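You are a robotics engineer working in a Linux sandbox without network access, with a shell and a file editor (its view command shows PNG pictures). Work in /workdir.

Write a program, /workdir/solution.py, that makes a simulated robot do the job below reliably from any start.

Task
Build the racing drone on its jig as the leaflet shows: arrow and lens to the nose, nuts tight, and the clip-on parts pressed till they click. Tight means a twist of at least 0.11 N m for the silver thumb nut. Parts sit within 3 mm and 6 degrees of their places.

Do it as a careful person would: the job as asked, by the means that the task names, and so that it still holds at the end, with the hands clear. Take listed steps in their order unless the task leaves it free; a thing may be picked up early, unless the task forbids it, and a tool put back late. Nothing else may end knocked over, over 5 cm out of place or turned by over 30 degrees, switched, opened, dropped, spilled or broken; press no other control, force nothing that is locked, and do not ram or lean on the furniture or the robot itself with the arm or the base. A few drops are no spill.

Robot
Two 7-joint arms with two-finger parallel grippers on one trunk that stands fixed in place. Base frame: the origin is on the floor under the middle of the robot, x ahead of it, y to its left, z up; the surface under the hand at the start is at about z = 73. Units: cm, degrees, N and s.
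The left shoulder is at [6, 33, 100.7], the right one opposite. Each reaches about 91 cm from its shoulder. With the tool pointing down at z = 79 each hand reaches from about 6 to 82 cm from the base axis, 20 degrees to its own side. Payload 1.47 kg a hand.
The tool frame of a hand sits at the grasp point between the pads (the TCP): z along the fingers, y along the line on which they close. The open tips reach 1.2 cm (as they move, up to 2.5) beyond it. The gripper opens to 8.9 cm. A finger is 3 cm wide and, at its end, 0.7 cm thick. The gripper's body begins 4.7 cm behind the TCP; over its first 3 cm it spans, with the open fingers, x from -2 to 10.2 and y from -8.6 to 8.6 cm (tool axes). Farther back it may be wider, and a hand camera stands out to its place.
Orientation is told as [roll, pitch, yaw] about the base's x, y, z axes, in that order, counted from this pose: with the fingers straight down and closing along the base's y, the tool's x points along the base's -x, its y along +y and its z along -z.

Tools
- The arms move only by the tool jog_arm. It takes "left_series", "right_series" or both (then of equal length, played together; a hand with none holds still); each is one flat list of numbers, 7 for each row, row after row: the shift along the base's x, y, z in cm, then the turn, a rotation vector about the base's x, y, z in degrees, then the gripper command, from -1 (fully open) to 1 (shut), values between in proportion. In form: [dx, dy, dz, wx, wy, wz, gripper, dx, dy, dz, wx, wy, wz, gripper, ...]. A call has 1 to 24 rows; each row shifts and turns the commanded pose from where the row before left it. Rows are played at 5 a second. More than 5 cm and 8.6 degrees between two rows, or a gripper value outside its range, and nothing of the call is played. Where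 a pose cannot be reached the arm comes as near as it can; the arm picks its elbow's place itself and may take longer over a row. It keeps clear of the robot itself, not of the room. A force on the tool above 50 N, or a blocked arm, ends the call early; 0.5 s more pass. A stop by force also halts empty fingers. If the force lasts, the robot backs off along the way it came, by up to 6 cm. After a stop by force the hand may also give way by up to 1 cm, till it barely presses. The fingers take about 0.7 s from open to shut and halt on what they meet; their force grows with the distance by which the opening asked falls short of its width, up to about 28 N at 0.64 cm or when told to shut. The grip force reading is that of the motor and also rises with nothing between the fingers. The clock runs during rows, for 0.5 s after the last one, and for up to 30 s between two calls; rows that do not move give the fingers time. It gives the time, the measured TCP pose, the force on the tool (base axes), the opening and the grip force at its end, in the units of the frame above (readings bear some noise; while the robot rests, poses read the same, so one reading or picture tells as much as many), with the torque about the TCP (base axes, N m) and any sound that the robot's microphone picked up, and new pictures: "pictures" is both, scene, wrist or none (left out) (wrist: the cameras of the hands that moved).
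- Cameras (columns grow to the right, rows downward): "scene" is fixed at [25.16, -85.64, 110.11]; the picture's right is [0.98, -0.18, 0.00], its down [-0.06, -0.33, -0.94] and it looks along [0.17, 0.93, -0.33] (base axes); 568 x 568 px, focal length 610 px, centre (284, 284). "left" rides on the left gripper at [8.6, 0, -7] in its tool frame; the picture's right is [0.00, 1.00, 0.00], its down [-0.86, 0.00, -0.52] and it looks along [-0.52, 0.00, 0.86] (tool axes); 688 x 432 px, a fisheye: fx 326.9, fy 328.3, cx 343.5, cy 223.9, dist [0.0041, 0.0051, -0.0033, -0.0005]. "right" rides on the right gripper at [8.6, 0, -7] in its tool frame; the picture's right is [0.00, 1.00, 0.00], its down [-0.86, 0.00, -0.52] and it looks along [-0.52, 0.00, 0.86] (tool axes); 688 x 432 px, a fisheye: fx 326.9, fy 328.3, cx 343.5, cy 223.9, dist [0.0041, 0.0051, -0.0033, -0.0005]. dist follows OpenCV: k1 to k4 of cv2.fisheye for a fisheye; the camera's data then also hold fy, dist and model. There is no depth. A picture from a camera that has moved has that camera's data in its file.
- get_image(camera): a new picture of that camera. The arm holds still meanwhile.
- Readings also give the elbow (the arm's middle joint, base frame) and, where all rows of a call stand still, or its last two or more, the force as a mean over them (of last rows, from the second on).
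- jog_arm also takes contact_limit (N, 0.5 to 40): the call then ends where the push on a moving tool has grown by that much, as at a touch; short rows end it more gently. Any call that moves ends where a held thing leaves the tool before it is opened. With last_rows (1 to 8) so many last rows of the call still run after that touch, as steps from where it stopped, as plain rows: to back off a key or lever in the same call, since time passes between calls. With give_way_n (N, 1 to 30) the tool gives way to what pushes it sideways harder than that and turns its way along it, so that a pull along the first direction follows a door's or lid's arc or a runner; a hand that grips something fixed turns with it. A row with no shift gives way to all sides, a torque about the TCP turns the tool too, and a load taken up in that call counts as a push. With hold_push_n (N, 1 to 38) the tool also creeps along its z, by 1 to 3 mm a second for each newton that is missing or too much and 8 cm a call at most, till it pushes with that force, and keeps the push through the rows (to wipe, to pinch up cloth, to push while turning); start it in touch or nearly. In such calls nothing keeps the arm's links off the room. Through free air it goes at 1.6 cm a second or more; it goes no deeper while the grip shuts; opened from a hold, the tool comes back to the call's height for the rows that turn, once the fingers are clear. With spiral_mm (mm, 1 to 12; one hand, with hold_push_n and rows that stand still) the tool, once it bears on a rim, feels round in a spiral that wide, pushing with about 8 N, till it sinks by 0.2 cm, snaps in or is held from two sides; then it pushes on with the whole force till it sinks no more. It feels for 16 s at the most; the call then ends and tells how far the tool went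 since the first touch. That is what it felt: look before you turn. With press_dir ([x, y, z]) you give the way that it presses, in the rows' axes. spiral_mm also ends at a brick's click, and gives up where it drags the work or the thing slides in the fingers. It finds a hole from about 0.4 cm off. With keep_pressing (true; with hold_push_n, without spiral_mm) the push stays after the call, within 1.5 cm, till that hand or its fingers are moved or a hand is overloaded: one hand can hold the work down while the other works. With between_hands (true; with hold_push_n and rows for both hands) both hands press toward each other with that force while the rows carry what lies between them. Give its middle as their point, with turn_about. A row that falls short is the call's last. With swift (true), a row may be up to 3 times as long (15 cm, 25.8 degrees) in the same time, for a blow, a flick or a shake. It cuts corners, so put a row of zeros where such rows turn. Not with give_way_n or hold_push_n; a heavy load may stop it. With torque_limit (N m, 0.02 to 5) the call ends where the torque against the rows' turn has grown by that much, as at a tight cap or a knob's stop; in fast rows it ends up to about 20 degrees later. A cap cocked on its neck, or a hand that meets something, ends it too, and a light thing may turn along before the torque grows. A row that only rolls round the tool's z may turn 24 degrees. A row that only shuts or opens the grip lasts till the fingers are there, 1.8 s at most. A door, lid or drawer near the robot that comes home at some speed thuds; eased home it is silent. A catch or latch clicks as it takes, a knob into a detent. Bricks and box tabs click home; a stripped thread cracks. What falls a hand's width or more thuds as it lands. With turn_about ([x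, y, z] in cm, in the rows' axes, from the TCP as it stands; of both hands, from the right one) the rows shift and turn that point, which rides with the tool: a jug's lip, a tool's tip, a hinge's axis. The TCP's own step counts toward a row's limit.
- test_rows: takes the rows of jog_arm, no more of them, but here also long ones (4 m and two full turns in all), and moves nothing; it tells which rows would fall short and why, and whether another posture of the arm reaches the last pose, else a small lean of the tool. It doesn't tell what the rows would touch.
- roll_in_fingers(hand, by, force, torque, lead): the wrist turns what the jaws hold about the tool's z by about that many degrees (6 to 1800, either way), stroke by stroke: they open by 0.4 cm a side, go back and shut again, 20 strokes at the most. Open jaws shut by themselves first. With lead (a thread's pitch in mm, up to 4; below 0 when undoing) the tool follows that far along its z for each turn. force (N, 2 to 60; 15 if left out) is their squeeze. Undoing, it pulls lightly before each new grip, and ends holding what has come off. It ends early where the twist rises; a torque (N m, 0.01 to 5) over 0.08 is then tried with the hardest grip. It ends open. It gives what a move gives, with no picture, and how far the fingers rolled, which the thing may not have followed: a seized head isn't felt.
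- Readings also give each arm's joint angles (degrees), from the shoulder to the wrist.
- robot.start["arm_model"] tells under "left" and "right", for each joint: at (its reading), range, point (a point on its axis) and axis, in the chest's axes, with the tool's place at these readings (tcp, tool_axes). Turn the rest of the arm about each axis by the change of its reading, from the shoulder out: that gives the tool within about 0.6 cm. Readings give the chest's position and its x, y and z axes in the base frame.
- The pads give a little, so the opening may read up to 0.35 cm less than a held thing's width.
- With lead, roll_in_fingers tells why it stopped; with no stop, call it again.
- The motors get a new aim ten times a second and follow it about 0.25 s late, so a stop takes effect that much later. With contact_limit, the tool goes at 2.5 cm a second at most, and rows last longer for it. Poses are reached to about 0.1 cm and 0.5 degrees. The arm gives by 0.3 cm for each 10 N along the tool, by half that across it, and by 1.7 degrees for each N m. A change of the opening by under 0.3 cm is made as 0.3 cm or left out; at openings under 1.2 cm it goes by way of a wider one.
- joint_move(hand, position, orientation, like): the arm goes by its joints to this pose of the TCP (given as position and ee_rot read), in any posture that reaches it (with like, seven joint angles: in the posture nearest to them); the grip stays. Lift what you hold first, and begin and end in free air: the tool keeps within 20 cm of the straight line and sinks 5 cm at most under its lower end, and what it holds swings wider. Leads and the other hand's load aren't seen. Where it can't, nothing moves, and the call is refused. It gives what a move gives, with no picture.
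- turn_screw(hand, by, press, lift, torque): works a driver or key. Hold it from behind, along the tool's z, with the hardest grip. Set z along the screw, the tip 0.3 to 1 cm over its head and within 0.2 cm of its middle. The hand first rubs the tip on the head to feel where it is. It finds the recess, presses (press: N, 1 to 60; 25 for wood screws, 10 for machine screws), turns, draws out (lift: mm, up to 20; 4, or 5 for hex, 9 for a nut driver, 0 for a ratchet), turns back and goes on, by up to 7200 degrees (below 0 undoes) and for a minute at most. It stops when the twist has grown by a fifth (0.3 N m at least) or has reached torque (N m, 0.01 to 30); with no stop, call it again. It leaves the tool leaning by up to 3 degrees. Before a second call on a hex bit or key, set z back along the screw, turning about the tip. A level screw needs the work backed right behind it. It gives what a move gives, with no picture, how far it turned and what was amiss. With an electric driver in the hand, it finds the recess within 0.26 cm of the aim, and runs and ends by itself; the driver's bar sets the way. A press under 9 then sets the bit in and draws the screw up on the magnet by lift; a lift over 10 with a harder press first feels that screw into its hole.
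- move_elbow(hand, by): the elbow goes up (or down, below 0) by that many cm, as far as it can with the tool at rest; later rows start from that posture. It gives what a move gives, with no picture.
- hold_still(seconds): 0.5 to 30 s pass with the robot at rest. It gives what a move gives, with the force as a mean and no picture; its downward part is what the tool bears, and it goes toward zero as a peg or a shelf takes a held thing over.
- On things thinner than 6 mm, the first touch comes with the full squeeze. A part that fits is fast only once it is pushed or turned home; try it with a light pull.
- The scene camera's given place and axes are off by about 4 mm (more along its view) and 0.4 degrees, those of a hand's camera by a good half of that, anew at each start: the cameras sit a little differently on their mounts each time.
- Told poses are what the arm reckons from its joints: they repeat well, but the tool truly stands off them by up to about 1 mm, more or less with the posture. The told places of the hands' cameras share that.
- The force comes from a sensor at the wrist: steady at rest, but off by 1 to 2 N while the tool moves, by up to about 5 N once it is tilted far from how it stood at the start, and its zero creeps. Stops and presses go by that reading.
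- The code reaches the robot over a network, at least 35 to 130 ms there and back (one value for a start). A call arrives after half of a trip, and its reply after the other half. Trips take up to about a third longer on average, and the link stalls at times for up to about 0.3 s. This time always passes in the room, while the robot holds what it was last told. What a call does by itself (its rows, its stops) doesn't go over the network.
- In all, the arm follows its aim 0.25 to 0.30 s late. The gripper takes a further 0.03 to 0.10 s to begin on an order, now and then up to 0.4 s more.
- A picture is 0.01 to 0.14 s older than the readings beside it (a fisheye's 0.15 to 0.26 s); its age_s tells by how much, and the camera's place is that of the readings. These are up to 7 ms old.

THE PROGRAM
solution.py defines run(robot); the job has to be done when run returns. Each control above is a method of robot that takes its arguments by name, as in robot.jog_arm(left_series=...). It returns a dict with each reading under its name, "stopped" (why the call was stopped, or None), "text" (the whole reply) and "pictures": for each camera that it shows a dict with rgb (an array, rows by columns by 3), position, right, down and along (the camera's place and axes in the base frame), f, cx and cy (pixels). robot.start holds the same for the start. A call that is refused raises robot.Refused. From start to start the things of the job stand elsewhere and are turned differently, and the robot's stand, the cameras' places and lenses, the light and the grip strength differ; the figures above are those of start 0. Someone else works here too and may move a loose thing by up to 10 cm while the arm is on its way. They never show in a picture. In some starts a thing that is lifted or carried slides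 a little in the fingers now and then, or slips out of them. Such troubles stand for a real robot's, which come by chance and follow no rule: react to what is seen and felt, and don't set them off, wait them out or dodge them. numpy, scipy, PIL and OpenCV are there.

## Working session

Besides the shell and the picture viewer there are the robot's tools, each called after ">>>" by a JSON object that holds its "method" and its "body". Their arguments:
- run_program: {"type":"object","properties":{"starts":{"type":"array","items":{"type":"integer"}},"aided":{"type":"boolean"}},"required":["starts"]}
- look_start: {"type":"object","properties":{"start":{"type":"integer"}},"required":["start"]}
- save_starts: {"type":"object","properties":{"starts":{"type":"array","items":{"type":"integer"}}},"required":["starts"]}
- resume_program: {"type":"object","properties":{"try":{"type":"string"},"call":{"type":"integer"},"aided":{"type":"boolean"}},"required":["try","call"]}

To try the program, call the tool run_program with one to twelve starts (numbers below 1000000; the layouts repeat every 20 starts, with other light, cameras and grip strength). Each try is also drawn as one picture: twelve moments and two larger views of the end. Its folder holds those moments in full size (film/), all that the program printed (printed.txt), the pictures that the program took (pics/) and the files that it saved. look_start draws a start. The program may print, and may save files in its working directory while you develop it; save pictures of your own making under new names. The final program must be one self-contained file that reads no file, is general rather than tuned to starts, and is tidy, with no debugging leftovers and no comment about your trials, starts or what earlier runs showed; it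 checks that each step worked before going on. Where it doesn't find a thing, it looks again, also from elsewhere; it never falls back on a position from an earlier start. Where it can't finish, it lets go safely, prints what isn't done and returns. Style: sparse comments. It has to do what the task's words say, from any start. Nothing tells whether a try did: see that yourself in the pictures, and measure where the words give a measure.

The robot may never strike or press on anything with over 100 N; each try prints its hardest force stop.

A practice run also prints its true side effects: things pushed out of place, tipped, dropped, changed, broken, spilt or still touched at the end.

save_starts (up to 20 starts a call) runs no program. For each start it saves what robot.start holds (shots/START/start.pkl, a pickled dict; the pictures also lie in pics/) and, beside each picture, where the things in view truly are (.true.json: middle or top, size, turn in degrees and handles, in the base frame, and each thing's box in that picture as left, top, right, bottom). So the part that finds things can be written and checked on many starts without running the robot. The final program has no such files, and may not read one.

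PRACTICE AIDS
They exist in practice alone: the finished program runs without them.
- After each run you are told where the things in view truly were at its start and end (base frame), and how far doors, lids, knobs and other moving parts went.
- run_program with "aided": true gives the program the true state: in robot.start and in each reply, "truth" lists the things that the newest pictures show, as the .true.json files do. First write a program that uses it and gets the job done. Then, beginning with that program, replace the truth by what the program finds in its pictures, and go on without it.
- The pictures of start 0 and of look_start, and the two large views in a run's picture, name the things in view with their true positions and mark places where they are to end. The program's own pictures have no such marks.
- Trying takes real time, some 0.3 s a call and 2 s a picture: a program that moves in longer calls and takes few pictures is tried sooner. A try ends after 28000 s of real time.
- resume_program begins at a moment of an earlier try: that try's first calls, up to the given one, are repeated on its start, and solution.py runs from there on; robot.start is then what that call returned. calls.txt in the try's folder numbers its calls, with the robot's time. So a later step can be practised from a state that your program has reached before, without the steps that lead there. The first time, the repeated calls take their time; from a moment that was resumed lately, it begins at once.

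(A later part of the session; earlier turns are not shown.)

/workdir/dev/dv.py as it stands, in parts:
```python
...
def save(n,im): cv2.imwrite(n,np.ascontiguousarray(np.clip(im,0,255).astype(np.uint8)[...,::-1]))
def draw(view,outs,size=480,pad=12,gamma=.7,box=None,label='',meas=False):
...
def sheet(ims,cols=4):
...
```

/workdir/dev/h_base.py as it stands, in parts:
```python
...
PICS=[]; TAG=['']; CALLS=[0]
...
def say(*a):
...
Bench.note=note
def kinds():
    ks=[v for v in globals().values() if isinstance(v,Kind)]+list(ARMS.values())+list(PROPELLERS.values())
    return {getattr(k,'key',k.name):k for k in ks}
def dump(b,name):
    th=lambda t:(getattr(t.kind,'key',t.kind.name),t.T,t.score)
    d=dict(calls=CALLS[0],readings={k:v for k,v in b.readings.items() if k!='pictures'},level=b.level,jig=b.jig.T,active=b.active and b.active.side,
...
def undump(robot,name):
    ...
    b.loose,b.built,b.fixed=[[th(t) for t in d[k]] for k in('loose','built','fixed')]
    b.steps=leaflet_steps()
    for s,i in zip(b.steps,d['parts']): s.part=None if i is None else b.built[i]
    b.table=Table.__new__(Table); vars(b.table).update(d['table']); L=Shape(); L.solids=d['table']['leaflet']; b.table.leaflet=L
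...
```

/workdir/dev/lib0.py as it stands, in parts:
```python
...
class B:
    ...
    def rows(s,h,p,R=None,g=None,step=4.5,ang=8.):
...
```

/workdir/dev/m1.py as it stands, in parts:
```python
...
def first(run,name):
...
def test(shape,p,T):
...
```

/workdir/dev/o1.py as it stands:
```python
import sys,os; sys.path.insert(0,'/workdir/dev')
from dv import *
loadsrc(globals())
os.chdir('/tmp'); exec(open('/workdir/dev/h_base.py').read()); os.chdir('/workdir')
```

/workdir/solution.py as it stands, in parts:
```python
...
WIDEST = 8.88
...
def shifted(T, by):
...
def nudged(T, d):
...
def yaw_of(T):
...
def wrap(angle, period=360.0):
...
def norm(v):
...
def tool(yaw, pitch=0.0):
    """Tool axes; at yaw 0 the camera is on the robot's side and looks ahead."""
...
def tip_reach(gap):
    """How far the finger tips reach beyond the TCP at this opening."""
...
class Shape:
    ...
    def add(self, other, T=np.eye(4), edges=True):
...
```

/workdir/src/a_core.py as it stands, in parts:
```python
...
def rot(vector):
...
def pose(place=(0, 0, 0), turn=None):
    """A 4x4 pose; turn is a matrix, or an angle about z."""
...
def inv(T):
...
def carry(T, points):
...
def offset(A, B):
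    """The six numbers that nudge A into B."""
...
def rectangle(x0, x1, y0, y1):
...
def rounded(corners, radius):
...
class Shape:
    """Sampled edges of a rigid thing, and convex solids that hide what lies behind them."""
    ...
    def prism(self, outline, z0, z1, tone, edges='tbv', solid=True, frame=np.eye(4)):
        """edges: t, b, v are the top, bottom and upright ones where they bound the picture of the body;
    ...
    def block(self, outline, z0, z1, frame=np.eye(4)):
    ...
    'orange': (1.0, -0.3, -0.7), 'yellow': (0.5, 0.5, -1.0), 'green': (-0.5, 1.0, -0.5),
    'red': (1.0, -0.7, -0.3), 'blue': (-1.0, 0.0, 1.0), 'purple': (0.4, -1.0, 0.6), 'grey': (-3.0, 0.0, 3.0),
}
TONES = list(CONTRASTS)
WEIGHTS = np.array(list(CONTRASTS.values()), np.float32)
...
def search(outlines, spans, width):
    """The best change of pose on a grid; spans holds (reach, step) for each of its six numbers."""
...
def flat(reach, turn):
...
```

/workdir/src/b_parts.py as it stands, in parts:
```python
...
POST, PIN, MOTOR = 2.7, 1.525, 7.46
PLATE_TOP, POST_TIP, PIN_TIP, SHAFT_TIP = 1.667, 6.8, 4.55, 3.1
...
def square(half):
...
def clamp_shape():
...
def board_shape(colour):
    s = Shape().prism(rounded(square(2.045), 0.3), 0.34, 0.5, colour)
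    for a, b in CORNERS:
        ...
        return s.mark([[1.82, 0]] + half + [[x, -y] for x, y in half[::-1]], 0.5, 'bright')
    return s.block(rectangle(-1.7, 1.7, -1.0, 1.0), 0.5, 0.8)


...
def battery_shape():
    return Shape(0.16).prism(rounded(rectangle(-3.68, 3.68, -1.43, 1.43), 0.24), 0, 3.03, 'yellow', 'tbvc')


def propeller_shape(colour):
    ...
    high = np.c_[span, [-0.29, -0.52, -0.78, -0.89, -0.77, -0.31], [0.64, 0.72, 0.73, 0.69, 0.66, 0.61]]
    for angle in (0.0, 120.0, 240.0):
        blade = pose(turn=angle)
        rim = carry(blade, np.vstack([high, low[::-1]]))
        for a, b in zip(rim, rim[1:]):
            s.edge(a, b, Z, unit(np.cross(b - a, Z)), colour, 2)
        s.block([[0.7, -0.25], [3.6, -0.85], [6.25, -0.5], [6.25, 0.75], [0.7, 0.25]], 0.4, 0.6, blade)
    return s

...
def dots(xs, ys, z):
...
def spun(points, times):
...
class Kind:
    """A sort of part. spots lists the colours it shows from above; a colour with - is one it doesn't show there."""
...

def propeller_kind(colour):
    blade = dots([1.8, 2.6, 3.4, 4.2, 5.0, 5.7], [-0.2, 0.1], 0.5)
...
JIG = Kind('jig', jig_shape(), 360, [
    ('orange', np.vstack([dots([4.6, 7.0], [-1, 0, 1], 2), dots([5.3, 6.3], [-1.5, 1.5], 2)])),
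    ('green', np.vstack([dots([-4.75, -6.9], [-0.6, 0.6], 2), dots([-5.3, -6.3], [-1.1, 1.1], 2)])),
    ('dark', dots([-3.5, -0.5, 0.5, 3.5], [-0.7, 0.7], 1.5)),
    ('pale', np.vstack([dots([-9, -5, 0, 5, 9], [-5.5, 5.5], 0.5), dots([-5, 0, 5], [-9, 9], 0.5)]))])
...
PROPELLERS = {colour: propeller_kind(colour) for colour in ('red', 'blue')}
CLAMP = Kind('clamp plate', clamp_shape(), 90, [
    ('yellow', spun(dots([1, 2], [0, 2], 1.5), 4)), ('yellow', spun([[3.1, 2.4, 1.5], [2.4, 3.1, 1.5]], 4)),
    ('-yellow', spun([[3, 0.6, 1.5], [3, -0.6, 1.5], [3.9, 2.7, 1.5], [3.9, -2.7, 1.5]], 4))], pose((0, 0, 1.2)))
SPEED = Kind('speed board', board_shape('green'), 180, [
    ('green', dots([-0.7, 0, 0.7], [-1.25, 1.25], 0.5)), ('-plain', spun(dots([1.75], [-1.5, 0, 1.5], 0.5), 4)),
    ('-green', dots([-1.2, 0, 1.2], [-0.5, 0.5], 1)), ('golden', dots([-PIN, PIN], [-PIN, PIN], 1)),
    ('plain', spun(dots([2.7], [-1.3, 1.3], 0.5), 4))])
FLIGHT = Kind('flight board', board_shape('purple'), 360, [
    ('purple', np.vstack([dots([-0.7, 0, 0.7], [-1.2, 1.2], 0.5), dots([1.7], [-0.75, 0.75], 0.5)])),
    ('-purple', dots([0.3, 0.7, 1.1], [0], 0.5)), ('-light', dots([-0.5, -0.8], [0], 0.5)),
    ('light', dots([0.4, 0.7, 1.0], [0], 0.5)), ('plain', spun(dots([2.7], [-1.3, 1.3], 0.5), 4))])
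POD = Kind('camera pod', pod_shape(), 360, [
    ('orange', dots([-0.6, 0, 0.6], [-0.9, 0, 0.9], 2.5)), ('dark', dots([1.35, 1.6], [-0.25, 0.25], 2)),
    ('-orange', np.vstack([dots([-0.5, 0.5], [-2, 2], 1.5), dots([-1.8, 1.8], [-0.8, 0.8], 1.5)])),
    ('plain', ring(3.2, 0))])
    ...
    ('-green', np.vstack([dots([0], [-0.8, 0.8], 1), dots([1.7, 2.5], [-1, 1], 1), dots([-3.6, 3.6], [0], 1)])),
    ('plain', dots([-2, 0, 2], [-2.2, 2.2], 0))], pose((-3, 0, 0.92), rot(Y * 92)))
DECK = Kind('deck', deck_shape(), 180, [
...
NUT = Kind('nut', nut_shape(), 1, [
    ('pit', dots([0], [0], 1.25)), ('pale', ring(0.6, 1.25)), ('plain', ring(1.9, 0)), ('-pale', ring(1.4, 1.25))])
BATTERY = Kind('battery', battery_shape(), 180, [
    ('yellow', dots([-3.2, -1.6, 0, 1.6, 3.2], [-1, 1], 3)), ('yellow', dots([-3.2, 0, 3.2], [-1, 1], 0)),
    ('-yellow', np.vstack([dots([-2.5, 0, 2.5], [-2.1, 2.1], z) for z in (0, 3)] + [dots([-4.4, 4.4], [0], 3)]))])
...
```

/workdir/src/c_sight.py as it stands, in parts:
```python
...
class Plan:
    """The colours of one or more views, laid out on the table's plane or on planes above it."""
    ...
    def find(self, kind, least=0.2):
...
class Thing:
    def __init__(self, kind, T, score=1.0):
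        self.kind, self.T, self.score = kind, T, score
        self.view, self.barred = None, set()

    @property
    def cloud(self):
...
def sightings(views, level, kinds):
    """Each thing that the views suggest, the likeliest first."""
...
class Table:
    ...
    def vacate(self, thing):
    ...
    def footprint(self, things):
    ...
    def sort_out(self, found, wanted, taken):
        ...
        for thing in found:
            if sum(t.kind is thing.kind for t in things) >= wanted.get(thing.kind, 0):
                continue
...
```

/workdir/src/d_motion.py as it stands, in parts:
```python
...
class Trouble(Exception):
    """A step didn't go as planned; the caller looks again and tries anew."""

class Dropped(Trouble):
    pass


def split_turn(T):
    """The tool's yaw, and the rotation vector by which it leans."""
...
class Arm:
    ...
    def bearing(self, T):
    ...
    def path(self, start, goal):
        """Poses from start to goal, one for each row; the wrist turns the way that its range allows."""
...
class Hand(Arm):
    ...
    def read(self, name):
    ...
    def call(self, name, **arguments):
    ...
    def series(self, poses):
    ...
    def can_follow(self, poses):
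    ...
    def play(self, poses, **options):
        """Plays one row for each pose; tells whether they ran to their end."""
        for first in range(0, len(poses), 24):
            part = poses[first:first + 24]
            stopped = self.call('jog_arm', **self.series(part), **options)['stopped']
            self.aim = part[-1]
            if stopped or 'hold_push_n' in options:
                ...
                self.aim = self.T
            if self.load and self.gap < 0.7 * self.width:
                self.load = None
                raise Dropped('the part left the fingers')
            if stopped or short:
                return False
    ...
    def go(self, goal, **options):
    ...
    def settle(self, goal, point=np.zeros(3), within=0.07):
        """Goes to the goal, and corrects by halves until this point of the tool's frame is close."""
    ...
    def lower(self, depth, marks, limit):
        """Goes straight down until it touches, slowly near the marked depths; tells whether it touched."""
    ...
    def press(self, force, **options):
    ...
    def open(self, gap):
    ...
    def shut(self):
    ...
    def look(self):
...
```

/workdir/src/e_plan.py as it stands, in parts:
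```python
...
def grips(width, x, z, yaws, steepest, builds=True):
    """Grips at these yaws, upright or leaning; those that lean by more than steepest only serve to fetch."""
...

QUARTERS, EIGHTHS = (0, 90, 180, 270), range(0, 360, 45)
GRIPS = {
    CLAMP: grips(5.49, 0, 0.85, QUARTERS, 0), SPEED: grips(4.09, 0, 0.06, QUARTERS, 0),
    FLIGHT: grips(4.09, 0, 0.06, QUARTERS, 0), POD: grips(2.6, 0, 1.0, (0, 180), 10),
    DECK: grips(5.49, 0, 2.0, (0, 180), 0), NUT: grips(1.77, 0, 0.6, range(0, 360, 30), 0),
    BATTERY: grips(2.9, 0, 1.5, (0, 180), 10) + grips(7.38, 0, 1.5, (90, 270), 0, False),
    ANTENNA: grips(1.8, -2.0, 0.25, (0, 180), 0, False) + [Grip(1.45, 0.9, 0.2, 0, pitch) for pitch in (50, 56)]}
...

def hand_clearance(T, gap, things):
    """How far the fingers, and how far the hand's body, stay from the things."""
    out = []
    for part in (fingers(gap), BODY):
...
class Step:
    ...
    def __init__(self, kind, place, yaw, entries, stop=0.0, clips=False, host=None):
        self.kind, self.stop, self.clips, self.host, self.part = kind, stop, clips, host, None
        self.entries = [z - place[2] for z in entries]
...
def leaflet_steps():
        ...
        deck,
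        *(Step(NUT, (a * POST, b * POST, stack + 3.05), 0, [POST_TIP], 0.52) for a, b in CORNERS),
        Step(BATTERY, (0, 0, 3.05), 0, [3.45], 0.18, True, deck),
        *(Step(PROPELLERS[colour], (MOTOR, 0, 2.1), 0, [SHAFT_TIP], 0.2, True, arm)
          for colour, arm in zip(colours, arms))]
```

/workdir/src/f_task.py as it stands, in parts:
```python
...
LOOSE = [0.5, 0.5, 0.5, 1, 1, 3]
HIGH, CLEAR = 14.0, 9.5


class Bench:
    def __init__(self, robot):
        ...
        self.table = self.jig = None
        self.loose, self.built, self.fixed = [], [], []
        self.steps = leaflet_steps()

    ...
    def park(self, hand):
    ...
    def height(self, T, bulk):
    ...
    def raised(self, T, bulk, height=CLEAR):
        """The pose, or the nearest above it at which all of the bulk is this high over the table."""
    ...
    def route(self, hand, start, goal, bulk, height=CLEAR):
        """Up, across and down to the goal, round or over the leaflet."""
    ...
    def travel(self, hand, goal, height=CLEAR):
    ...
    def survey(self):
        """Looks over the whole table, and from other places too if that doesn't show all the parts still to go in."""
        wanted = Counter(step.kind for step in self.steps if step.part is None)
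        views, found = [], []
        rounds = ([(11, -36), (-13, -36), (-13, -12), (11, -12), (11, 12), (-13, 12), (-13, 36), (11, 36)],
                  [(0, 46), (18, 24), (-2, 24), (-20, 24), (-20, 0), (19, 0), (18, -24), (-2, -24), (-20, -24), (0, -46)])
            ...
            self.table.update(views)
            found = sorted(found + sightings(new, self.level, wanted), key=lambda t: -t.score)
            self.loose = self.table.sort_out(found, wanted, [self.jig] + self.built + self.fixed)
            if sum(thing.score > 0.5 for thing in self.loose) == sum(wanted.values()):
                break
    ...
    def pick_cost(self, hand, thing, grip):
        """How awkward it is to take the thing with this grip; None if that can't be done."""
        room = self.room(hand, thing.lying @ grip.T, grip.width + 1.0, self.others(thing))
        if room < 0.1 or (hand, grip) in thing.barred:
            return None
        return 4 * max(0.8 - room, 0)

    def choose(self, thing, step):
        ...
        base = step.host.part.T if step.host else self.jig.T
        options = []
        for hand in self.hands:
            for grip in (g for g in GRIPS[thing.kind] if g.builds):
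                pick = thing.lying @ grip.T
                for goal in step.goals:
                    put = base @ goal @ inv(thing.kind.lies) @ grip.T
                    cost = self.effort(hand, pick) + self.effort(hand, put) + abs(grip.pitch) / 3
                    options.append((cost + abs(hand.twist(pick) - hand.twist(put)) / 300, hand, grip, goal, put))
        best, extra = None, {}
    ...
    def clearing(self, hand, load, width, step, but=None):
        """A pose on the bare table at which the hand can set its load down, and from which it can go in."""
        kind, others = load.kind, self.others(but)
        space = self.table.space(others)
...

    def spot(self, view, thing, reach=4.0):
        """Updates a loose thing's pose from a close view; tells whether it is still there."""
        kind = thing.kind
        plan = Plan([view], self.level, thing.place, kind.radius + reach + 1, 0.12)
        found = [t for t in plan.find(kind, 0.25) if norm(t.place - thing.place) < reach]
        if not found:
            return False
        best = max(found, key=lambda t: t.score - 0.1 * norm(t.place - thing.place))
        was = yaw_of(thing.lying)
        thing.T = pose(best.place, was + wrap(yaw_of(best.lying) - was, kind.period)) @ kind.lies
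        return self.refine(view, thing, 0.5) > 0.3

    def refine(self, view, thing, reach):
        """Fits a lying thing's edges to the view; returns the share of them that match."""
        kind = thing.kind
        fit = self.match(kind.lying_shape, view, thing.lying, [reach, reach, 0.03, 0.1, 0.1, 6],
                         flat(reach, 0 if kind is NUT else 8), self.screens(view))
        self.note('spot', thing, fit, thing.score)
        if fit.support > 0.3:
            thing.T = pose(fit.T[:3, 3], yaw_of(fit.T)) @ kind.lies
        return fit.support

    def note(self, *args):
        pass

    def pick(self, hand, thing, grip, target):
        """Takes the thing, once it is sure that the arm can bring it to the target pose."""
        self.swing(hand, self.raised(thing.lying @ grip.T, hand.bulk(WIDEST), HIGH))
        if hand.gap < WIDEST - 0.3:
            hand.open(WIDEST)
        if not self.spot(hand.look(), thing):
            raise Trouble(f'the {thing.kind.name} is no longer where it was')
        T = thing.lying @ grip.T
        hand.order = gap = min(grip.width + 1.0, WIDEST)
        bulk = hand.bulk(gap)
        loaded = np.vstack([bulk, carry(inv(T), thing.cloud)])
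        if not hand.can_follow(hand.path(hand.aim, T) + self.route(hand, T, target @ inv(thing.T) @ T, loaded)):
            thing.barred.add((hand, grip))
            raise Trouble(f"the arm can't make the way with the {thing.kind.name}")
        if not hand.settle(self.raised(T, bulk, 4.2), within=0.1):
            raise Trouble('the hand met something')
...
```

View /tmp/v.png

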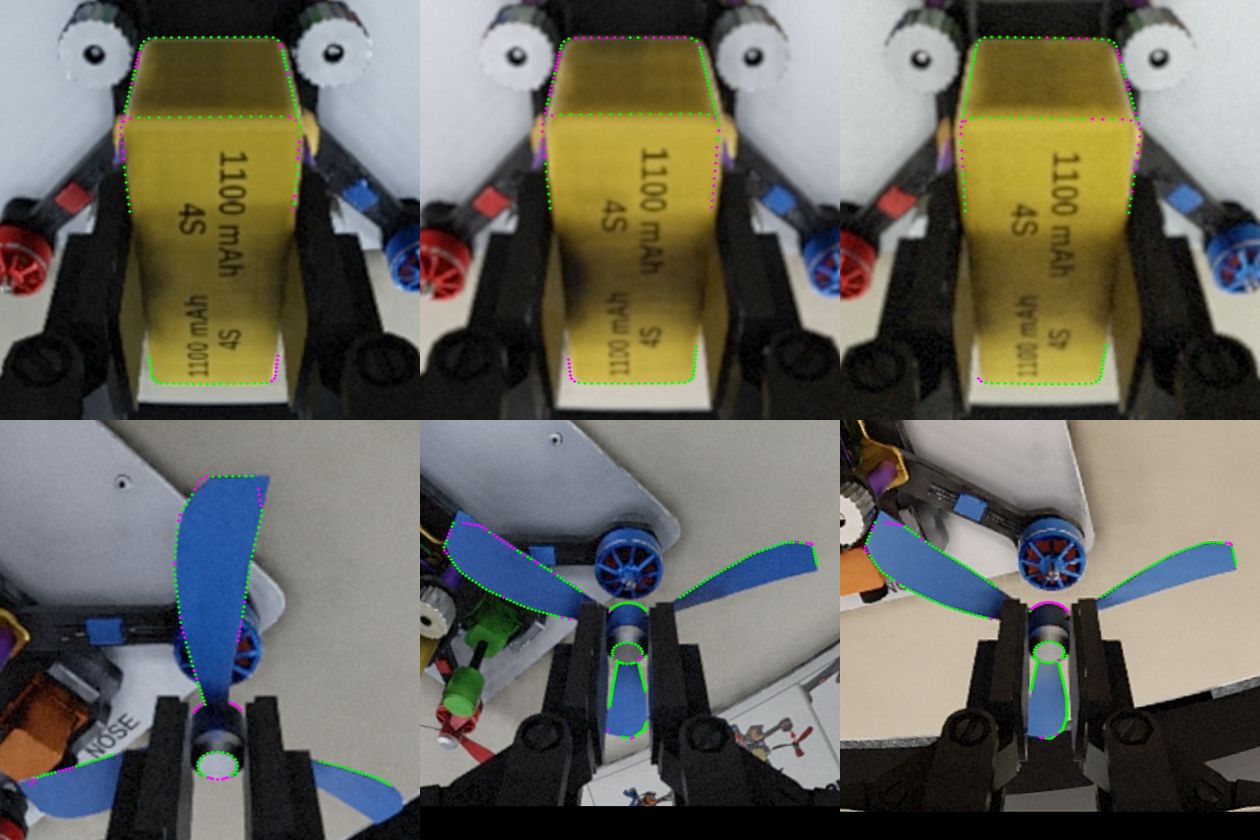

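```bash
cd /workdir && python - <<'E'
import re
p='src/b_parts.py'; s=open(p).read()
s=s.replace("pose((-3, 0, 0.92), rot(Y * 92)))","pose((-3, 0, 0.89), rot(Y * 90)))")
s=s.replace("""    for angle in (0.0, 120.0, 240.0):
        blade = pose(turn=angle)
        rim = carry(blade, np.vstack([high, low[::-1]]))
""","""    edge = np.vstack([high, low[::-1]])
    edge = edge if colour == 'red' else edge[::-1] * [1, -1, 1]
    for angle in (0.0, 120.0, 240.0):
        blade = pose(turn=angle)
        rim = carry(blade, edge)
""")
s=s.replace("[[0.7, -0.25], [3.6, -0.85], [6.25, -0.5], [6.25, 0.75], [0.7, 0.25]], 0.4, 0.6, blade)","[[0.7, -0.25], [3.6, -0.75], [6.25, -0.65], [6.25, 0.65], [3.6, 0.75], [0.7, 0.25]], 0.4, 0.6, blade)")
s=s.replace("""    return Shape(0.16).prism(rounded(rectangle(-3.68, 3.68, -1.43, 1.43), 0.24), 0, 3.03, 'yellow', 'tbvc')""",
"""    s = Shape(0.16).prism(rounded(rectangle(-3.64, 3.64, -1.39, 1.39), 0.2), 0.06, 2.97, 'yellow', 'tbc', False)
    s.prism(rounded(rectangle(-3.7, 3.7, -1.45, 1.45), 0.24), 0.2, 2.8, 'yellow', 'v')
    return s.block(rectangle(-3.55, 3.55, -1.3, 1.3), 0, 3.0)""")
open(p,'w').write(s)
E
cat > dev/m2.py <<'E'
__name__='x'; exec(open('/workdir/dev/m1.py').read())
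for s in (2,3,4):
    for p in first(f'017_start{s}','battery')[-1:]: test(BATTERY.shape,p,p['load'][1])
for s in (2,4):
    for p in first(f'017_start{s}','blue propeller'): test(PROPELLERS['blue'].shape,p,p['load'][1])
for s,n in ((2,6),(4,6),(2,9),(4,9),(2,10),(4,10)):
    b=undump(None,f'runs/017_start{s}/s{n}.pkl'); P=pickle.load(open(f'runs/017_start{s}/pics.pkl','rb'))
    p=[p for p in P if p['call']<=CALLS[0]][-1]; v=V(p); t=b.built[-1]; seat=b.active.jig@inv(b.jig.T)@t.T
    f=b.match(t.kind.shape,v,seat,[0.3, 0.3, 0.2, 1, 1, 3], flat(0.5, 4), b.screens(v, b.built[:-1])); print(f.support,offset(seat,f.T)); ims.append(draw(v,f.outlines,400,pad=15))
save('/tmp/v.png',sheet(ims,3))
E
python dev/m2.py
```

```text
0.65 [-0.05 -0.04 -0.03  0.1  -0.78 -0.57] 0.78 [ 0.1   0.   -0.19 -0.01  0.1  -0.1 ] swell 0.07
0.60 [-0.05 -0.06 -0.02  0.06 -0.08 -1.09] 0.69 [ 0.13  0.   -0.27  0.01  0.55 -0.36] swell 0.13
0.59 [-0.05 -0.06 -0.02 -0.02 -0.62 -0.93] 0.72 [ 0.15 -0.03 -0.17  0.06 -0.38  0.16] swell 0.08
0.74 [-0.04 -0.01 -0.01 -0.    0.02  0.91] 0.68 [-0.18 -0.01  0.13 -0.04  0.31  0.74] swell -0.05
0.78 [-0.01  0.01 -0.01 -0.08  0.13  2.24] 0.80 [-0.01  0.01 -0.01 -0.03  0.21  2.23] swell 0.10
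0.82 [-0.06 -0.02 -0.01  0.16  0.09  2.2 ] 0.83 [-0.05 -0.02 -0.01  0.23  0.17  2.23] swell 0.12
0.78 [-0.22  0.05 -0.01 -0.43  0.13  2.31] 0.79 [-0.26  0.04  0.01 -0.52  1.44  2.06] swell -0.06
0.35284502807478657 [-0.01  0.12 -0.02  0.02 -0.09  1.07]
0.2957107013291832 [-0.02  0.13 -0.03 -0.14 -0.06  1.12]
0.47299775320507137 [-0.02  0.05 -0.02 -0.01  0.04  0.06]
0.6008392883788078 [ 0.01  0.03  0.08  0.11  0.03 -1.56]
0.4601795160366825 [ 0.   -0.01 -0.03 -0.11  0.02  0.3 ]
0.4488369585265164 [-0.02 -0.09  0.   -0.16 -1.37  0.08]
```

View /tmp/v.png

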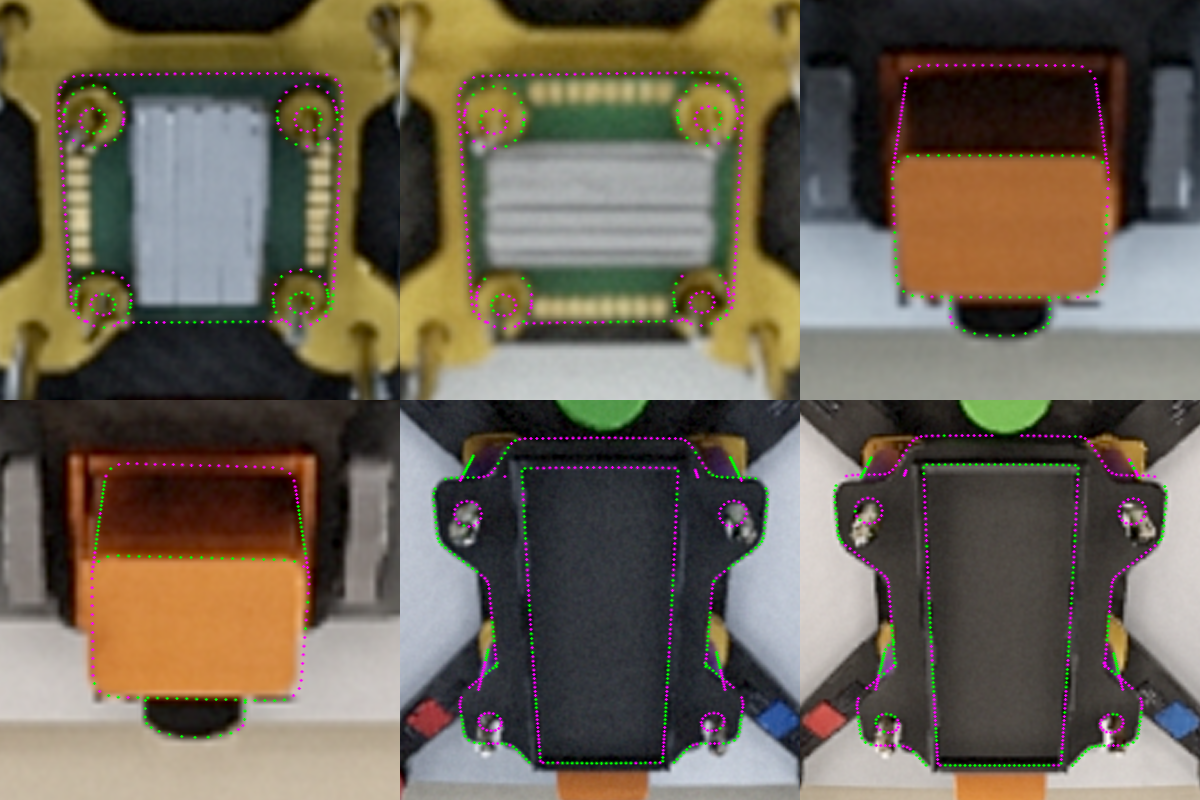

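```bash
cd /workdir && python - <<'E'
p='src/b_parts.py'; s=open(p).read()
s=s.replace("rectangle(-3.64, 3.64, -1.39, 1.39), 0.2), 0.06, 2.97,","rectangle(-3.665, 3.665, -1.415, 1.415), 0.22), 0.02, 3.0,")
s=s.replace("0.3), 0.34, 0.5, colour)","0.3), 0.34, 0.5, 'purple' if colour == 'purple' else 'teal')")
s=s.replace("return s.block(rectangle(-1.7, 1.7, -1.0, 1.0), 0.5, 0.8)","return s.prism(rectangle(-1.6, 1.6, -1.0, 1.0), 0.5, 0.8, 'bright', 'tb')")
open(p,'w').write(s)
p='src/a_core.py'; s=open(p).read()
s=s.replace("'grey': (-3.0, 0.0, 3.0),\n","'grey': (-3.0, 0.0, 3.0),\n    'teal': (-1.0, 0.4, 0.2),\n")
open(p,'w').write(s)
E
cat > dev/m2.py <<'E'
__name__='x'; exec(open('/workdir/dev/m1.py').read())
for s in (2,3,4):
    for p in first(f'017_start{s}','battery')[-1:]: test(BATTERY.shape,p,p['load'][1])
for s in (1,2,3,4):
    for p in first(f'017_start{s}','speed board'): v,f=test(SPEED.shape,p,p['load'][1])
    if s<3: ims.append(draw(v,f.outlines,400,pad=15))
for s,n in ((1,6),(2,6),(3,6),(4,6)):
    b=undump(None,f'runs/017_start{s}/s{n}.pkl'); P=pickle.load(open(f'runs/017_start{s}/pics.pkl','rb'))
    p=[p for p in P if p['call']<=CALLS[0]][-1]; v=V(p); t=b.built[-1]; seat=b.active.jig@inv(b.jig.T)@t.T
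    f=b.match(t.kind.shape,v,seat,[0.3, 0.3, 0.2, 1, 1, 3], flat(0.5, 4), b.screens(v, b.built[:-1])); print(f.support,offset(seat,f.T)); ims.append(draw(v,f.outlines,400,pad=15))
save('/tmp/v.png',sheet(ims,3))
E
python dev/m2.py
```

```text
0.74 [-0.04  0.01 -0.02  0.03 -0.33 -0.15] 0.80 [ 0.03  0.02 -0.09  0.   -0.03 -0.16] swell 0.08
0.74 [-0.09 -0.05 -0.01  0.04 -0.57 -0.72] 0.60 [ 0.04  0.01 -0.15 -0.14  0.27 -0.54] swell -0.06
0.50 [-0.   -0.03 -0.02  0.01 -0.33  0.24] 0.67 [ 0.04 -0.02  0.03 -0.04 -2.04  0.54] swell 0.14
0.46 [-0.03 -0.01  0.03 -0.04  0.43 -0.12] 0.57 [-0.19 -0.02  0.22 -0.15 -0.43 -0.44] swell -0.32
0.64 [-0.02  0.02  0.02  0.09  0.32 -0.06] 0.64 [-0.08  0.01  0.09  0.07  0.16 -0.2 ] swell -0.38
0.55 [-0.   -0.03  0.04 -0.03  0.51 -0.07] 0.63 [-0.17 -0.02  0.23  0.11 -0.2   0.13] swell -0.34
0.61 [ 0.1  -0.02  0.01  0.02  0.12 -0.08] 0.64 [ 0.12 -0.02  0.06 -0.03  2.46  0.02] swell -0.14
0.5307134978411323 [ 0.03 -0.09 -0.07  0.21  0.15 -0.07]
0.606026661851889 [-0.03  0.1  -0.07 -0.07 -0.03  0.71]
0.5772341116905404 [-0.09 -0.06 -0.1   0.1  -0.33 -0.04]
0.5030368183459829 [-0.01  0.1  -0.06 -0.21 -0.19  0.27]
```

```bash
cd /workdir && cp -r src dev/src_017 && python - <<'E'
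def sub(p,*pairs):
    s=open(p).read()
    for a,b in pairs:
        assert s.count(a)==1,(p,a,s.count(a)); s=s.replace(a,b)
    open(p,'w').write(s)
s=open('src/b_parts.py').read()
old=s[s.index("CLAMP = Kind("):s.index("SPEED = Kind(")]
sub('src/b_parts.py',(old,"CLAMP, CLAMP_ON_BLOCK = clamp_kind(0.0), clamp_kind(1.2)\nBLOCK = Kind('block', Shape().block(square(1.5), 0, 1.2), 90, [])\n"),
("def propeller_kind(colour):","""def clamp_kind(height):
    z = height + 0.3
    return Kind('clamp plate', clamp_shape(), 90, [
        ('yellow', spun(dots([1, 2], [0, 2], z), 4)), ('yellow', spun([[3.1, 2.4, z], [2.4, 3.1, z]], 4)),
        ('-yellow', spun([[3, 0.6, z], [3, -0.6, z], [3.9, 2.7, z], [3.9, -2.7, z]], 4))], pose((0, 0, height)))


def propeller_kind(colour):"""))
sub('src/c_sight.py',("if sum(t.kind is thing.kind for t in things) >= wanted.get(thing.kind, 0):","if sum(t.kind.name == thing.kind.name for t in things) >= wanted[thing.kind.name]:"),
("        self.view, self.barred = None, set()\n","        self.view = self.home = None\n"))
sub('src/d_motion.py',("""        for first in range(0, len(poses), 24):
            part = poses[first:first + 24]
            stopped = self.call('jog_arm', **self.series(part), **options)['stopped']
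""","""        rows = []
        for a, b in zip([self.aim] + poses, poses):
            step = offset(a, b)
            count = int(max(norm(step[:3]) / 4.8, norm(step[3:]) / 8.4)) + 1
            rows += [nudged(a, step * k / count) for k in range(1, count)] + [b]
        for first in range(0, len(rows), 24):
            part = rows[first:first + 24]
            stopped = self.call('jog_arm', **self.series(part), **options)['stopped']
"""),
("""            if self.load and self.gap < 0.7 * self.width:
                self.load = None
                raise Dropped('the part left the fingers')
""","""            if self.load and (self.gap < 0.7 * self.width or 'left the tool' in (stopped or '')):
                name, self.load = self.load.kind.name, None
                raise Trouble(f'the {name} slipped out of the fingers')
"""),
("""

class Dropped(Trouble):
    pass
""",""))
sub('src/e_plan.py',("CLAMP: grips(5.49, 0, 0.85, QUARTERS, 0), SPEED: grips(4.09, 0, 0.06, QUARTERS, 0),\n    FLIGHT: grips(4.09, 0, 0.06, QUARTERS, 0), POD: grips(2.6, 0, 1.0, (0, 180), 10),",
"CLAMP: grips(5.49, 0, 0.03, QUARTERS, 0), CLAMP_ON_BLOCK: grips(5.49, 0, 0.85, QUARTERS, 0),\n    SPEED: grips(4.09, 0, 0.06, QUARTERS, 0), FLIGHT: grips(4.09, 0, 0.06, QUARTERS, 0),\n    POD: grips(2.6, 0, 1.0, (0, 180), 10),"),
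("QUARTERS, EIGHTHS = (0, 90, 180, 270), range(0, 360, 45)","QUARTERS = (0, 90, 180, 270)"),
("""

def hand_clearance""","""

def rests(name):
    \"\"\"The ways in which this part may lie; it is set down in the first.\"\"\"
    return [kind for kind in GRIPS if kind.name == name]


def hand_clearance"""),
("self.kind, self.stop, self.clips, self.host, self.part = kind, stop, clips, host, None","self.kind, self.stop, self.clips, self.host = kind, stop, clips, host\n        self.part, self.regrips = None, 0"),
("[POST_TIP], 0.52)","[POST_TIP], 0.6)"),("(MOTOR, 0, 2.1), 0, [SHAFT_TIP], 0.2,","(MOTOR, 0, 2.29), 0, [SHAFT_TIP], 0.22,"),
("(0, 0, 3.05), 0, [3.45], 0.18,","(0, 0, 3.1), 0, [3.5], 0.16,"))

p='src/f_task.py'; s=open(p).read()
sub(p,("""        self.loose, self.built, self.fixed = [], [], []
""","""        self.loose, self.built, self.fixed, self.tried = [], [], [], []
"""),
("Counter(step.kind for step","Counter(step.kind.name for step"),
("sightings(new, self.level, wanted)","sightings(new, self.level, kinds)"),
("        views, found = [], []\n        rounds","        kinds = [kind for name in wanted for kind in rests(name)]\n        views, found = [], []\n        rounds"),
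("[self.jig] + self.built + self.fixed)\n            if sum","[self.jig] + self.built)\n            if sum"),
("""        room = self.room(hand, thing.lying @ grip.T, grip.width + 1.0, self.others(thing))
        if room < 0.1 or (hand, grip) in thing.barred:
            return None
        return 4 * max(0.8 - room, 0)
""","""        tries = sum(h is hand and g is grip and norm(place - thing.place) < 2 for h, g, place in self.tried)
        room = self.room(hand, thing.lying @ grip.T, grip.width + 1.0, self.others(thing))
        return None if room < 0.1 or tries > 1 else 4 * max(0.8 - room, 0) + tries

    def overhang(self, thing, T):
        \"\"\"What it costs that the thing, at this pose, reaches out over parts that are still to be picked up.\"\"\"
        points = carry(T, thing.kind.shape.cloud)[:, None, :2]
        gaps = [np.linalg.norm(points - t.cloud[:, :2], axis=-1).min() for t in self.loose
                if t is not thing and norm(t.place - T[:3, 3]) < t.kind.radius + thing.kind.radius + 4]
        return 3 * max(0, 3 - min(gaps, default=3))
"""),
("""        options = []
        for hand in self.hands:
            for grip in (g for g in GRIPS[thing.kind] if g.builds):
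                pick = thing.lying @ grip.T
                for goal in step.goals:
                    put = base @ goal @ inv(thing.kind.lies) @ grip.T
                    cost = self.effort(hand, pick) + self.effort(hand, put) + abs(grip.pitch) / 3
""","""        options, overhangs = [], [self.overhang(thing, base @ goal) for goal in step.goals]
        for hand in self.hands:
            for grip in (g for g in GRIPS[thing.kind] if g.builds):
                pick = thing.lying @ grip.T
                for goal, overhang in zip(step.goals, overhangs):
                    put = base @ goal @ inv(thing.kind.lies) @ grip.T
                    cost = self.effort(hand, pick) + self.effort(hand, put) + abs(grip.pitch) / 3 + overhang
"""),
("kind, others = load.kind, self.others(but)","kind, others = rests(load.kind.name)[0], self.others(but)"))
s=open(p).read()
head=s[:s.index("    def spot(self")]
tail='''    def spot(self, view, thing, reach=4.0):
        """Updates a loose thing's pose from a close view; tells whether it is still there."""
        plan = Plan([view], self.level, thing.place, thing.kind.radius + reach + 1, 0.12)
        options, was = [], yaw_of(thing.lying)
        for kind in rests(thing.kind.name):
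            found = [t for t in plan.find(kind, 0.25) if norm(t.place - thing.place) < reach]
            if found:
                best = max(found, key=lambda t: t.score - 0.1 * norm(t.place - thing.place))
                best.T = pose(best.place, was + wrap(yaw_of(best.lying) - was, kind.period)) @ kind.lies
                options.append((self.refine(view, best, 0.5), best))
        support, best = max(options, key=lambda o: o[0], default=(0, thing))
        thing.kind, thing.T = best.kind, best.T
        return support > 0.3

    def refine(self, view, thing, reach):
        """Fits a lying thing's edges to the view; returns the share of them that match."""
        kind = thing.kind
        fit = self.match(kind.lying_shape, view, thing.lying, [reach, reach, 0.03, 0.1, 0.1, 6],
                         flat(reach, 0 if kind is NUT else 8), self.screens(view))
        self.note('spot', thing, fit, thing.score)
        if fit.support > 0.3:
            thing.T = pose(fit.T[:3, 3], yaw_of(fit.T)) @ kind.lies
        return fit.support

    def note(self, *args):
        pass

    def pick(self, hand, thing, grip, target):
        """Takes the thing to bring it to the target pose; returns False if a close look calls for another plan."""
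        planned = Thing(thing.kind, thing.T)
        try:
            self.swing(hand, self.raised(thing.lying @ grip.T, hand.bulk(WIDEST), HIGH))
        except Trouble:
            self.tried += [(hand, grip, thing.place)] * 2
            raise
        if hand.gap < WIDEST - 0.3:
            hand.open(WIDEST)
        if not self.spot(hand.look(), thing):
            raise Trouble(f'the {thing.kind.name} is no longer where it was')
        change = offset(planned.lying, thing.lying)
        if thing.kind is not planned.kind or norm(change[:3]) > 1.0 or abs(change[5]) > 15:
            return False
        self.tried.append((hand, grip, thing.place))
        T = thing.lying @ grip.T
        hand.order = gap = min(grip.width + 1.0, WIDEST)
        bulk = hand.bulk(gap)
        loaded = np.vstack([bulk, carry(inv(T), thing.cloud)])
        if not hand.can_follow(hand.path(hand.aim, T) + self.route(hand, T, target @ inv(thing.T) @ T, loaded)):
            self.tried.append(self.tried[-1])
            return False
        if not hand.settle(self.raised(T, bulk, 4.2), within=0.1):
            raise Trouble('the hand met something')
        floor, rise = shifted(T, -Z * self.height(T, bulk)), 0.0
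        if min(hand_clearance(floor, gap, self.others(None))) > 0.05:
            depth = hand.aim[2, 3] - floor[2, 3]
            hand.lower(depth + 0.45, [depth], 3)
            rise = hand.T[2, 3] - floor[2, 3]
            self.note('touch', hand, rise, offset(floor, hand.T))
            if rise > 0.3:
                raise Trouble('the fingers met something')
        elif hand.lower(hand.aim[2, 3] - T[2, 3], [], 3):
            raise Trouble('the fingers met something')
        hand.go(shifted(T, Z * rise))
        load = Thing(thing.kind, inv(shifted(hand.T, -Z * rise)) @ thing.T)
        hand.shut()
        self.note('grip', hand, load.T, inv(grip.T) @ thing.kind.lies)
        if abs(hand.gap - grip.width) > 0.25 or self.see_load(hand.look(), load) > 0.5:
            raise Trouble(f'the grip on the {thing.kind.name} is amiss')
        self.loose.remove(thing)
        self.table.vacate(thing)
        if thing.kind is CLAMP_ON_BLOCK:
            self.fixed = [Thing(BLOCK, thing.lying)]
        hand.load, hand.width, load.home = load, grip.width, thing
        return True

    def see_load(self, view, load):
        """Finds how the part sits in the fingers now; returns by about how many cm that has changed."""
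        middle = pose((0, 0, tip_reach(view.gap) - 0.5))
        shape = Shape().add(load.kind.shape, inv(middle) @ load.T)
        guess, screens = view.tcp @ middle, self.screens(view)
        near = self.match(shape, view, guess, [0.12, 0.1, 0.04, 0.5, 0.6, 1.5], flat(0.3, 1.5), screens)
        wide = self.match(shape, view, guess, [0.6, 0.1, 0.6, 0.7, 8, 1.5], [1.0, 0, 1.0, 0, 12, 0], screens)
        self.note('load', near, offset(guess, near.T), wide, offset(guess, wide.T))
        fit = wide if wide.support > near.support + 0.22 else near
        if fit.support < 0.25:
            return 9.0
        load.T = inv(view.tcp) @ fit.T @ inv(middle) @ load.T
        change = offset(guess, fit.T)
        return norm(change[[0, 2]]) + abs(change[4]) / 25

    def put_down(self, hand, thing):
        """Sets the load down on the table, where it is to lie as this thing."""
        T = thing.T @ inv(hand.load.T)
        T = shifted(T, Z * max(0.0, -self.height(T, hand.bulk())))
        self.travel(hand, shifted(T, Z * 4))
        hand.lower(5.0, [4], 4)
        if hand.T[2, 3] > T[2, 3] + 0.9:
            self.table.bare &= ~self.table.footprint([thing])
            raise Trouble('something is in the way on the table')
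        self.let_go(hand)
        self.loose.append(thing)

    def let_go(self, hand):
        hand.open(max(hand.gap, hand.width) + 0.6 if hand.order == 0 else hand.gap)
        hand.go(self.raised(hand.aim, hand.bulk(), CLEAR + 1), rest=2)
        hand.open(WIDEST)

    def fetch(self, thing, step):
        """Moves a thing that can't go straight in to a better place; tells whether there was a way to."""
        holds = [(self.effort(hand, thing.lying @ grip.T) + abs(grip.pitch) / 5, hand, grip)
                 for hand in self.hands for grip in GRIPS[thing.kind]]
        holds = [(cost, self.pick_cost(hand, thing, grip), hand, grip) for cost, hand, grip in holds]
        holds = sorted((h for h in holds if h[1] is not None), key=lambda h: h[0] + h[1])
        for _, _, hand, grip in holds[:3]:
            moved = self.clearing(hand, Thing(thing.kind, inv(grip.T) @ thing.kind.lies), grip.width, step, thing)
            if moved:
                self.note('fetch', thing.kind.name, hand.side, grip.pitch, thing.place, moved.place, yaw_of(moved.lying))
                if self.pick(hand, thing, grip, moved.T):
                    self.put_down(hand, moved)
                return True
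        return False

    # ------------------------------------------------------------ putting a part in

    def see_base(self, hand, view, step):
        """The pose of the jig or part that takes this step's part, as this view shows it."""
        jig = self.match(JIG.shape, view, hand.jig, [0.12, 0.12, 0.08, 0.12, 0.12, 0.2], flat(0.2, 0),
                         self.screens(view, self.built, hand.load))
        self.note('jig', jig, offset(hand.jig, jig.T))
        if step.host is None:
            return jig.T
        host = step.host.part
        guess = jig.T @ inv(self.jig.T) @ host.T
        fit = self.match(host.kind.shape, view, guess, [0.06, 0.06, 0.03, 0.3, 0.3, 0.6], flat(0.15, 0),
                         self.screens(view, [t for t in self.built if t is not host], hand.load))
        self.note('host', fit, offset(guess, fit.T))
        return fit.T

    def insert(self, hand, step, goal):
        """Lowers the held part over its post or into its socket and presses it home; returns its place as seen."""
        entry, name = step.entries[0], step.kind.name
        seat = (hand.jig @ inv(self.jig.T) @ step.host.part.T if step.host else hand.jig) @ goal

        def over(height):
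            return seat @ pose((0, 0, height)) @ inv(hand.load.T)

        def left():
            return carry(inv(seat) @ hand.T, hand.load.T[:3, 3])[2]

        hover = entry + max(2.0, norm(split_turn(over(0))[1]) / 6)
        self.travel(hand, over(hover))
        for ahead, aside in ((0, 0), (1, 0), (-1, 0), (0, 1), (0, -1), (2, 0), (-2, 0)):
            view = hand.look()
            slide = self.see_load(view, hand.load)
            if slide > (0.18 if step.regrips < 2 else 5):
                step.regrips += 1
                raise Trouble(f'the {name} has slid in the fingers')
            seat = self.see_base(hand, view, step) @ goal
            across = hand.T[:3, 1] * [1, 1, 0]
            hand.settle(shifted(over(entry + 0.5), 0.13 * (ahead * np.cross(across, Z) + aside * across)),
                        hand.load.T[:3, 3])
            self.note('aligned', offset(seat, hand.T @ hand.load.T))
            clicks, start = hand.clicks, left()
            hand.lower(start + 0.45, [start - z for z in step.entries + [step.stop]], 5)
            self.note('lowered', offset(seat, hand.T @ hand.load.T), hand.force)
            if step.stop + 0.2 < left() < entry - 0.3:
                hand.press(10, spiral_mm=3)
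                self.note('felt', offset(seat, hand.T @ hand.load.T), hand.force)
                if left() > step.stop + 0.15:
                    hand.lower(left() + 0.45, [left() - step.stop], 8)
            if left() < step.stop + 0.2:
                for force in (15, 24, 33, 38) if step.clips else ():
                    if hand.clicks == clicks:
                        hand.press(force)
                        self.note('pressed', force, hand.clicks - clicks, offset(seat, hand.T @ hand.load.T))
                if not step.clips or hand.clicks > clicks:
                    return seat
            hand.go(shifted(hand.aim, Z * (entry + 0.6 - left())))
            hand.go(over(hover), rest=2)
        raise Trouble(f"the {name} won't go on")

    def screw(self, hand):
        """Runs the nut down its thread, until it twice won't turn under more than the twist that is asked for."""
        hand.load, rolled, stops = None, 0.0, 0
        while stops < 2 and rolled < 4000:
            reply = hand.call('roll_in_fingers', hand=hand.side, by=60 if stops else 1800, force=15,
                              torque=NUT_TORQUE, lead=NUT_PITCH)
            hand.aim, hand.order = hand.T, hand.gap
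            rolled += max(reply.get('fingers rolled', 0), 30)
            stops = stops + 1 if 'twist' in (reply['stopped'] or '') else 0
        self.note('rolled', rolled)
        return stops == 2

    def is_in_place(self, hand, kind, seat):
        for turn in (0, 60, -60):
            if turn:
                T = self.raised(pose(seat[:3, 3], rot(Z * turn) @ tool(hand.bearing(seat) + 180)), hand.bulk(), HIGH)
                self.travel(hand, T)
            view = hand.look()
            fit = self.match(kind.shape, view, seat, [0.3, 0.3, 0.2, 1, 1, 3], flat(0.5, 4), self.screens(view, self.built))
            miss = offset(seat, fit.T)
            self.note('check', fit, miss)
            if fit.support > 0.3 and norm(miss[:3]) < 0.4 and abs(miss[5]) < 6:
                return True
        return False

    def install(self, step):
        """Puts one of the step's parts in, or else moves one to a place from which that can be done."""
        name = step.kind.name
        things = sorted((t for t in self.loose if t.kind.name == name), key=lambda t: norm(t.place - self.jig.place))
        for thing in things:
            choice = self.choose(thing, step)
            if choice:
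                break
        else:
            if not any(self.fetch(thing, step) for thing in things):
                raise Trouble(f'no {name} is within reach')
            return
        _, hand, grip, goal = choice
        self.note('step', name, hand.side, grip.pitch)
        target = (step.host.part.T if step.host else self.jig.T) @ goal
        if not self.pick(hand, thing, grip, target):
            return
        seat = self.insert(hand, step, goal)
        fast = step.kind is not NUT or self.screw(hand)
        self.let_go(hand)
        if not (self.is_in_place(hand, step.kind, seat) and fast):
            raise Trouble(f"the {name} doesn't sit as it should")
        step.part = Thing(step.kind, target)
        self.built.append(step.part)

    def set_aside(self, hand, step):
        """Puts a held part back on the table; tells whether it lies at a known place again."""
        for _ in range(3):
            if not hand.load:
                break
            place, hand.load.home = hand.load.home or self.clearing(hand, hand.load, hand.width, step), None
            try:
                if place:
                    self.put_down(hand, place)
                    return True
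            except Trouble as trouble:
                print(trouble)
        if hand.load:
            hand.lower(self.height(hand.T, hand.bulk()) + 1, [], 4)
        self.let_go(hand)
        return False

    def complete(self, step):
        self.tried = []
        for _ in range(14):
            try:
                self.install(step)
            except Trouble as trouble:
                print(trouble)
                self.note('TROUBLE', trouble)
                if not self.set_aside(self.active, step):
                    self.survey()
            if step.part:
                return
        raise Trouble(f'the {step.kind.name} could not be put in')

    def finish(self):
        if self.active:
            self.let_go(self.active)
            self.swing(self.active, self.park(self.active))


def run(robot):
    bench = Bench(robot)
    try:
        bench.start()
        for step in bench.steps:
            bench.complete(step)
    except (Trouble, robot.Refused) as trouble:
        print(trouble)
    try:
        bench.finish()
    except (Trouble, robot.Refused) as trouble:
        print(trouble)
    missing = [step.kind.name for step in bench.steps if step.part is None]
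    print('Not done: ' + ', '.join(missing) if missing else 'The drone is built.')
'''
head=head.replace("HIGH, CLEAR = 14.0, 9.5\n","HIGH, CLEAR = 14.0, 9.5\nNUT_TORQUE, NUT_PITCH = 0.16, 0.8\n")
open(p,'w').write(head+tail)
sub('dev/h_base.py',("return {getattr(k,'key',k.name):k for k in ks}","return {key(k):k for k in ks+list(GRIPS)}"),
("def kinds():","def key(k): return k.name+('' if k not in GRIPS or rests(k.name)[0] is k else '#%d'%rests(k.name).index(k))\ndef kinds():"),
("(getattr(t.kind,'key',t.kind.name),t.T,t.score)","(key(t.kind),t.T,t.score)"),
("    b.steps=leaflet_steps()\n","    b.steps=leaflet_steps(); b.tried=[]\n"))
E
cat > dev/h_e2.py <<'E'
RESUME=None; UPTO=19
_B=Bench; _start=Bench.start; _complete=Bench.complete; _run=run
def start(self):
    if not RESUME: _start(self); dump(self,'s0.pkl')
def complete(self,step):
    i=self.steps.index(step)
    if step.part or i>=UPTO: return
    _complete(self,step); dump(self,'s%d.pkl'%(i+1))
Bench.start=start; Bench.complete=complete
def run(robot):
    global Bench
    t0=time.time()
    if RESUME: Bench=lambda robot:undump(robot,RESUME)
    try: _run(robot)
    except Exception: print(traceback.format_exc()[-500:]); say('CRASH',traceback.format_exc())
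    finally: pickle.dump(PICS,open('pics.pkl','wb'))
E
python dev/build.py h_base.py h_e2.py; python -m pyflakes solution.py 2>/dev/null | head
cat > dev/t1.py <<'E'
exec(open('/workdir/dev/o1.py').read())
for n in (0,4,7,14,15,17):
    b=undump(None,f'runs/017_start2/s{n}.pkl'); step=b.steps[n]
    for t in b.loose:
        if t.kind.name==step.kind.name:
            t0=time.time(); c=b.choose(t,step); print(n,t.kind.name,c and (round(c[0],2),c[1].side,c[2].pitch,yaw_of(c[3])),round(time.time()-t0,2))
E
python dev/t1.py
```

```text
1772 lines
0 blue arm (0.3, 'right', 0, 45.00000000000001) 0.08
0 blue arm None 0.01
4 clamp plate (0.03, 'left', 0, 180.0) 0.07
7 antenna None 0.02
14 battery (0.4, 'left', 0, 0.0) 0.05
15 blue propeller (0.05, 'right', 0, -149.99999999999997) 0.17
15 blue propeller (0.02, 'right', 0, -149.99999999999997) 0.13
17 blue propeller (0.9, 'right', 0, 29.999999999999996) 0.14
```

```bash
cd /workdir
cat > dev/sum.py <<'E'
import sys,glob,re
for f in [f for a in sys.argv[1:] for f in sorted(glob.glob(f'/workdir/runs/{a}_*/log.txt'),key=lambda f:int(f.split('start')[1].split('/')[0]))]:
    L=open(f).read().split('\n'); ev=[]; n=0
    for l in L:
        if l.startswith('# STATE'): n=int(re.search(r's(\d+)\.pkl',l).group(1))
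        if l.startswith(('# TROUBLE','# CRASH','# fetch')): ev.append(f'{n}:'+(l[10:] if 'TROUBLE' in l else ' '.join(l[2:].split('[')[0].split())))
        m=re.match(r'\s+.*heard: ([^|]*)',l)
        if m and m.group(1).strip()!='snap': ev.append(f'{n}:HEARD '+m.group(1).strip())
    print(f.split('/')[-2],'done',n,'|','; '.join(ev)[:700])
E
```

```text
(no output)
```

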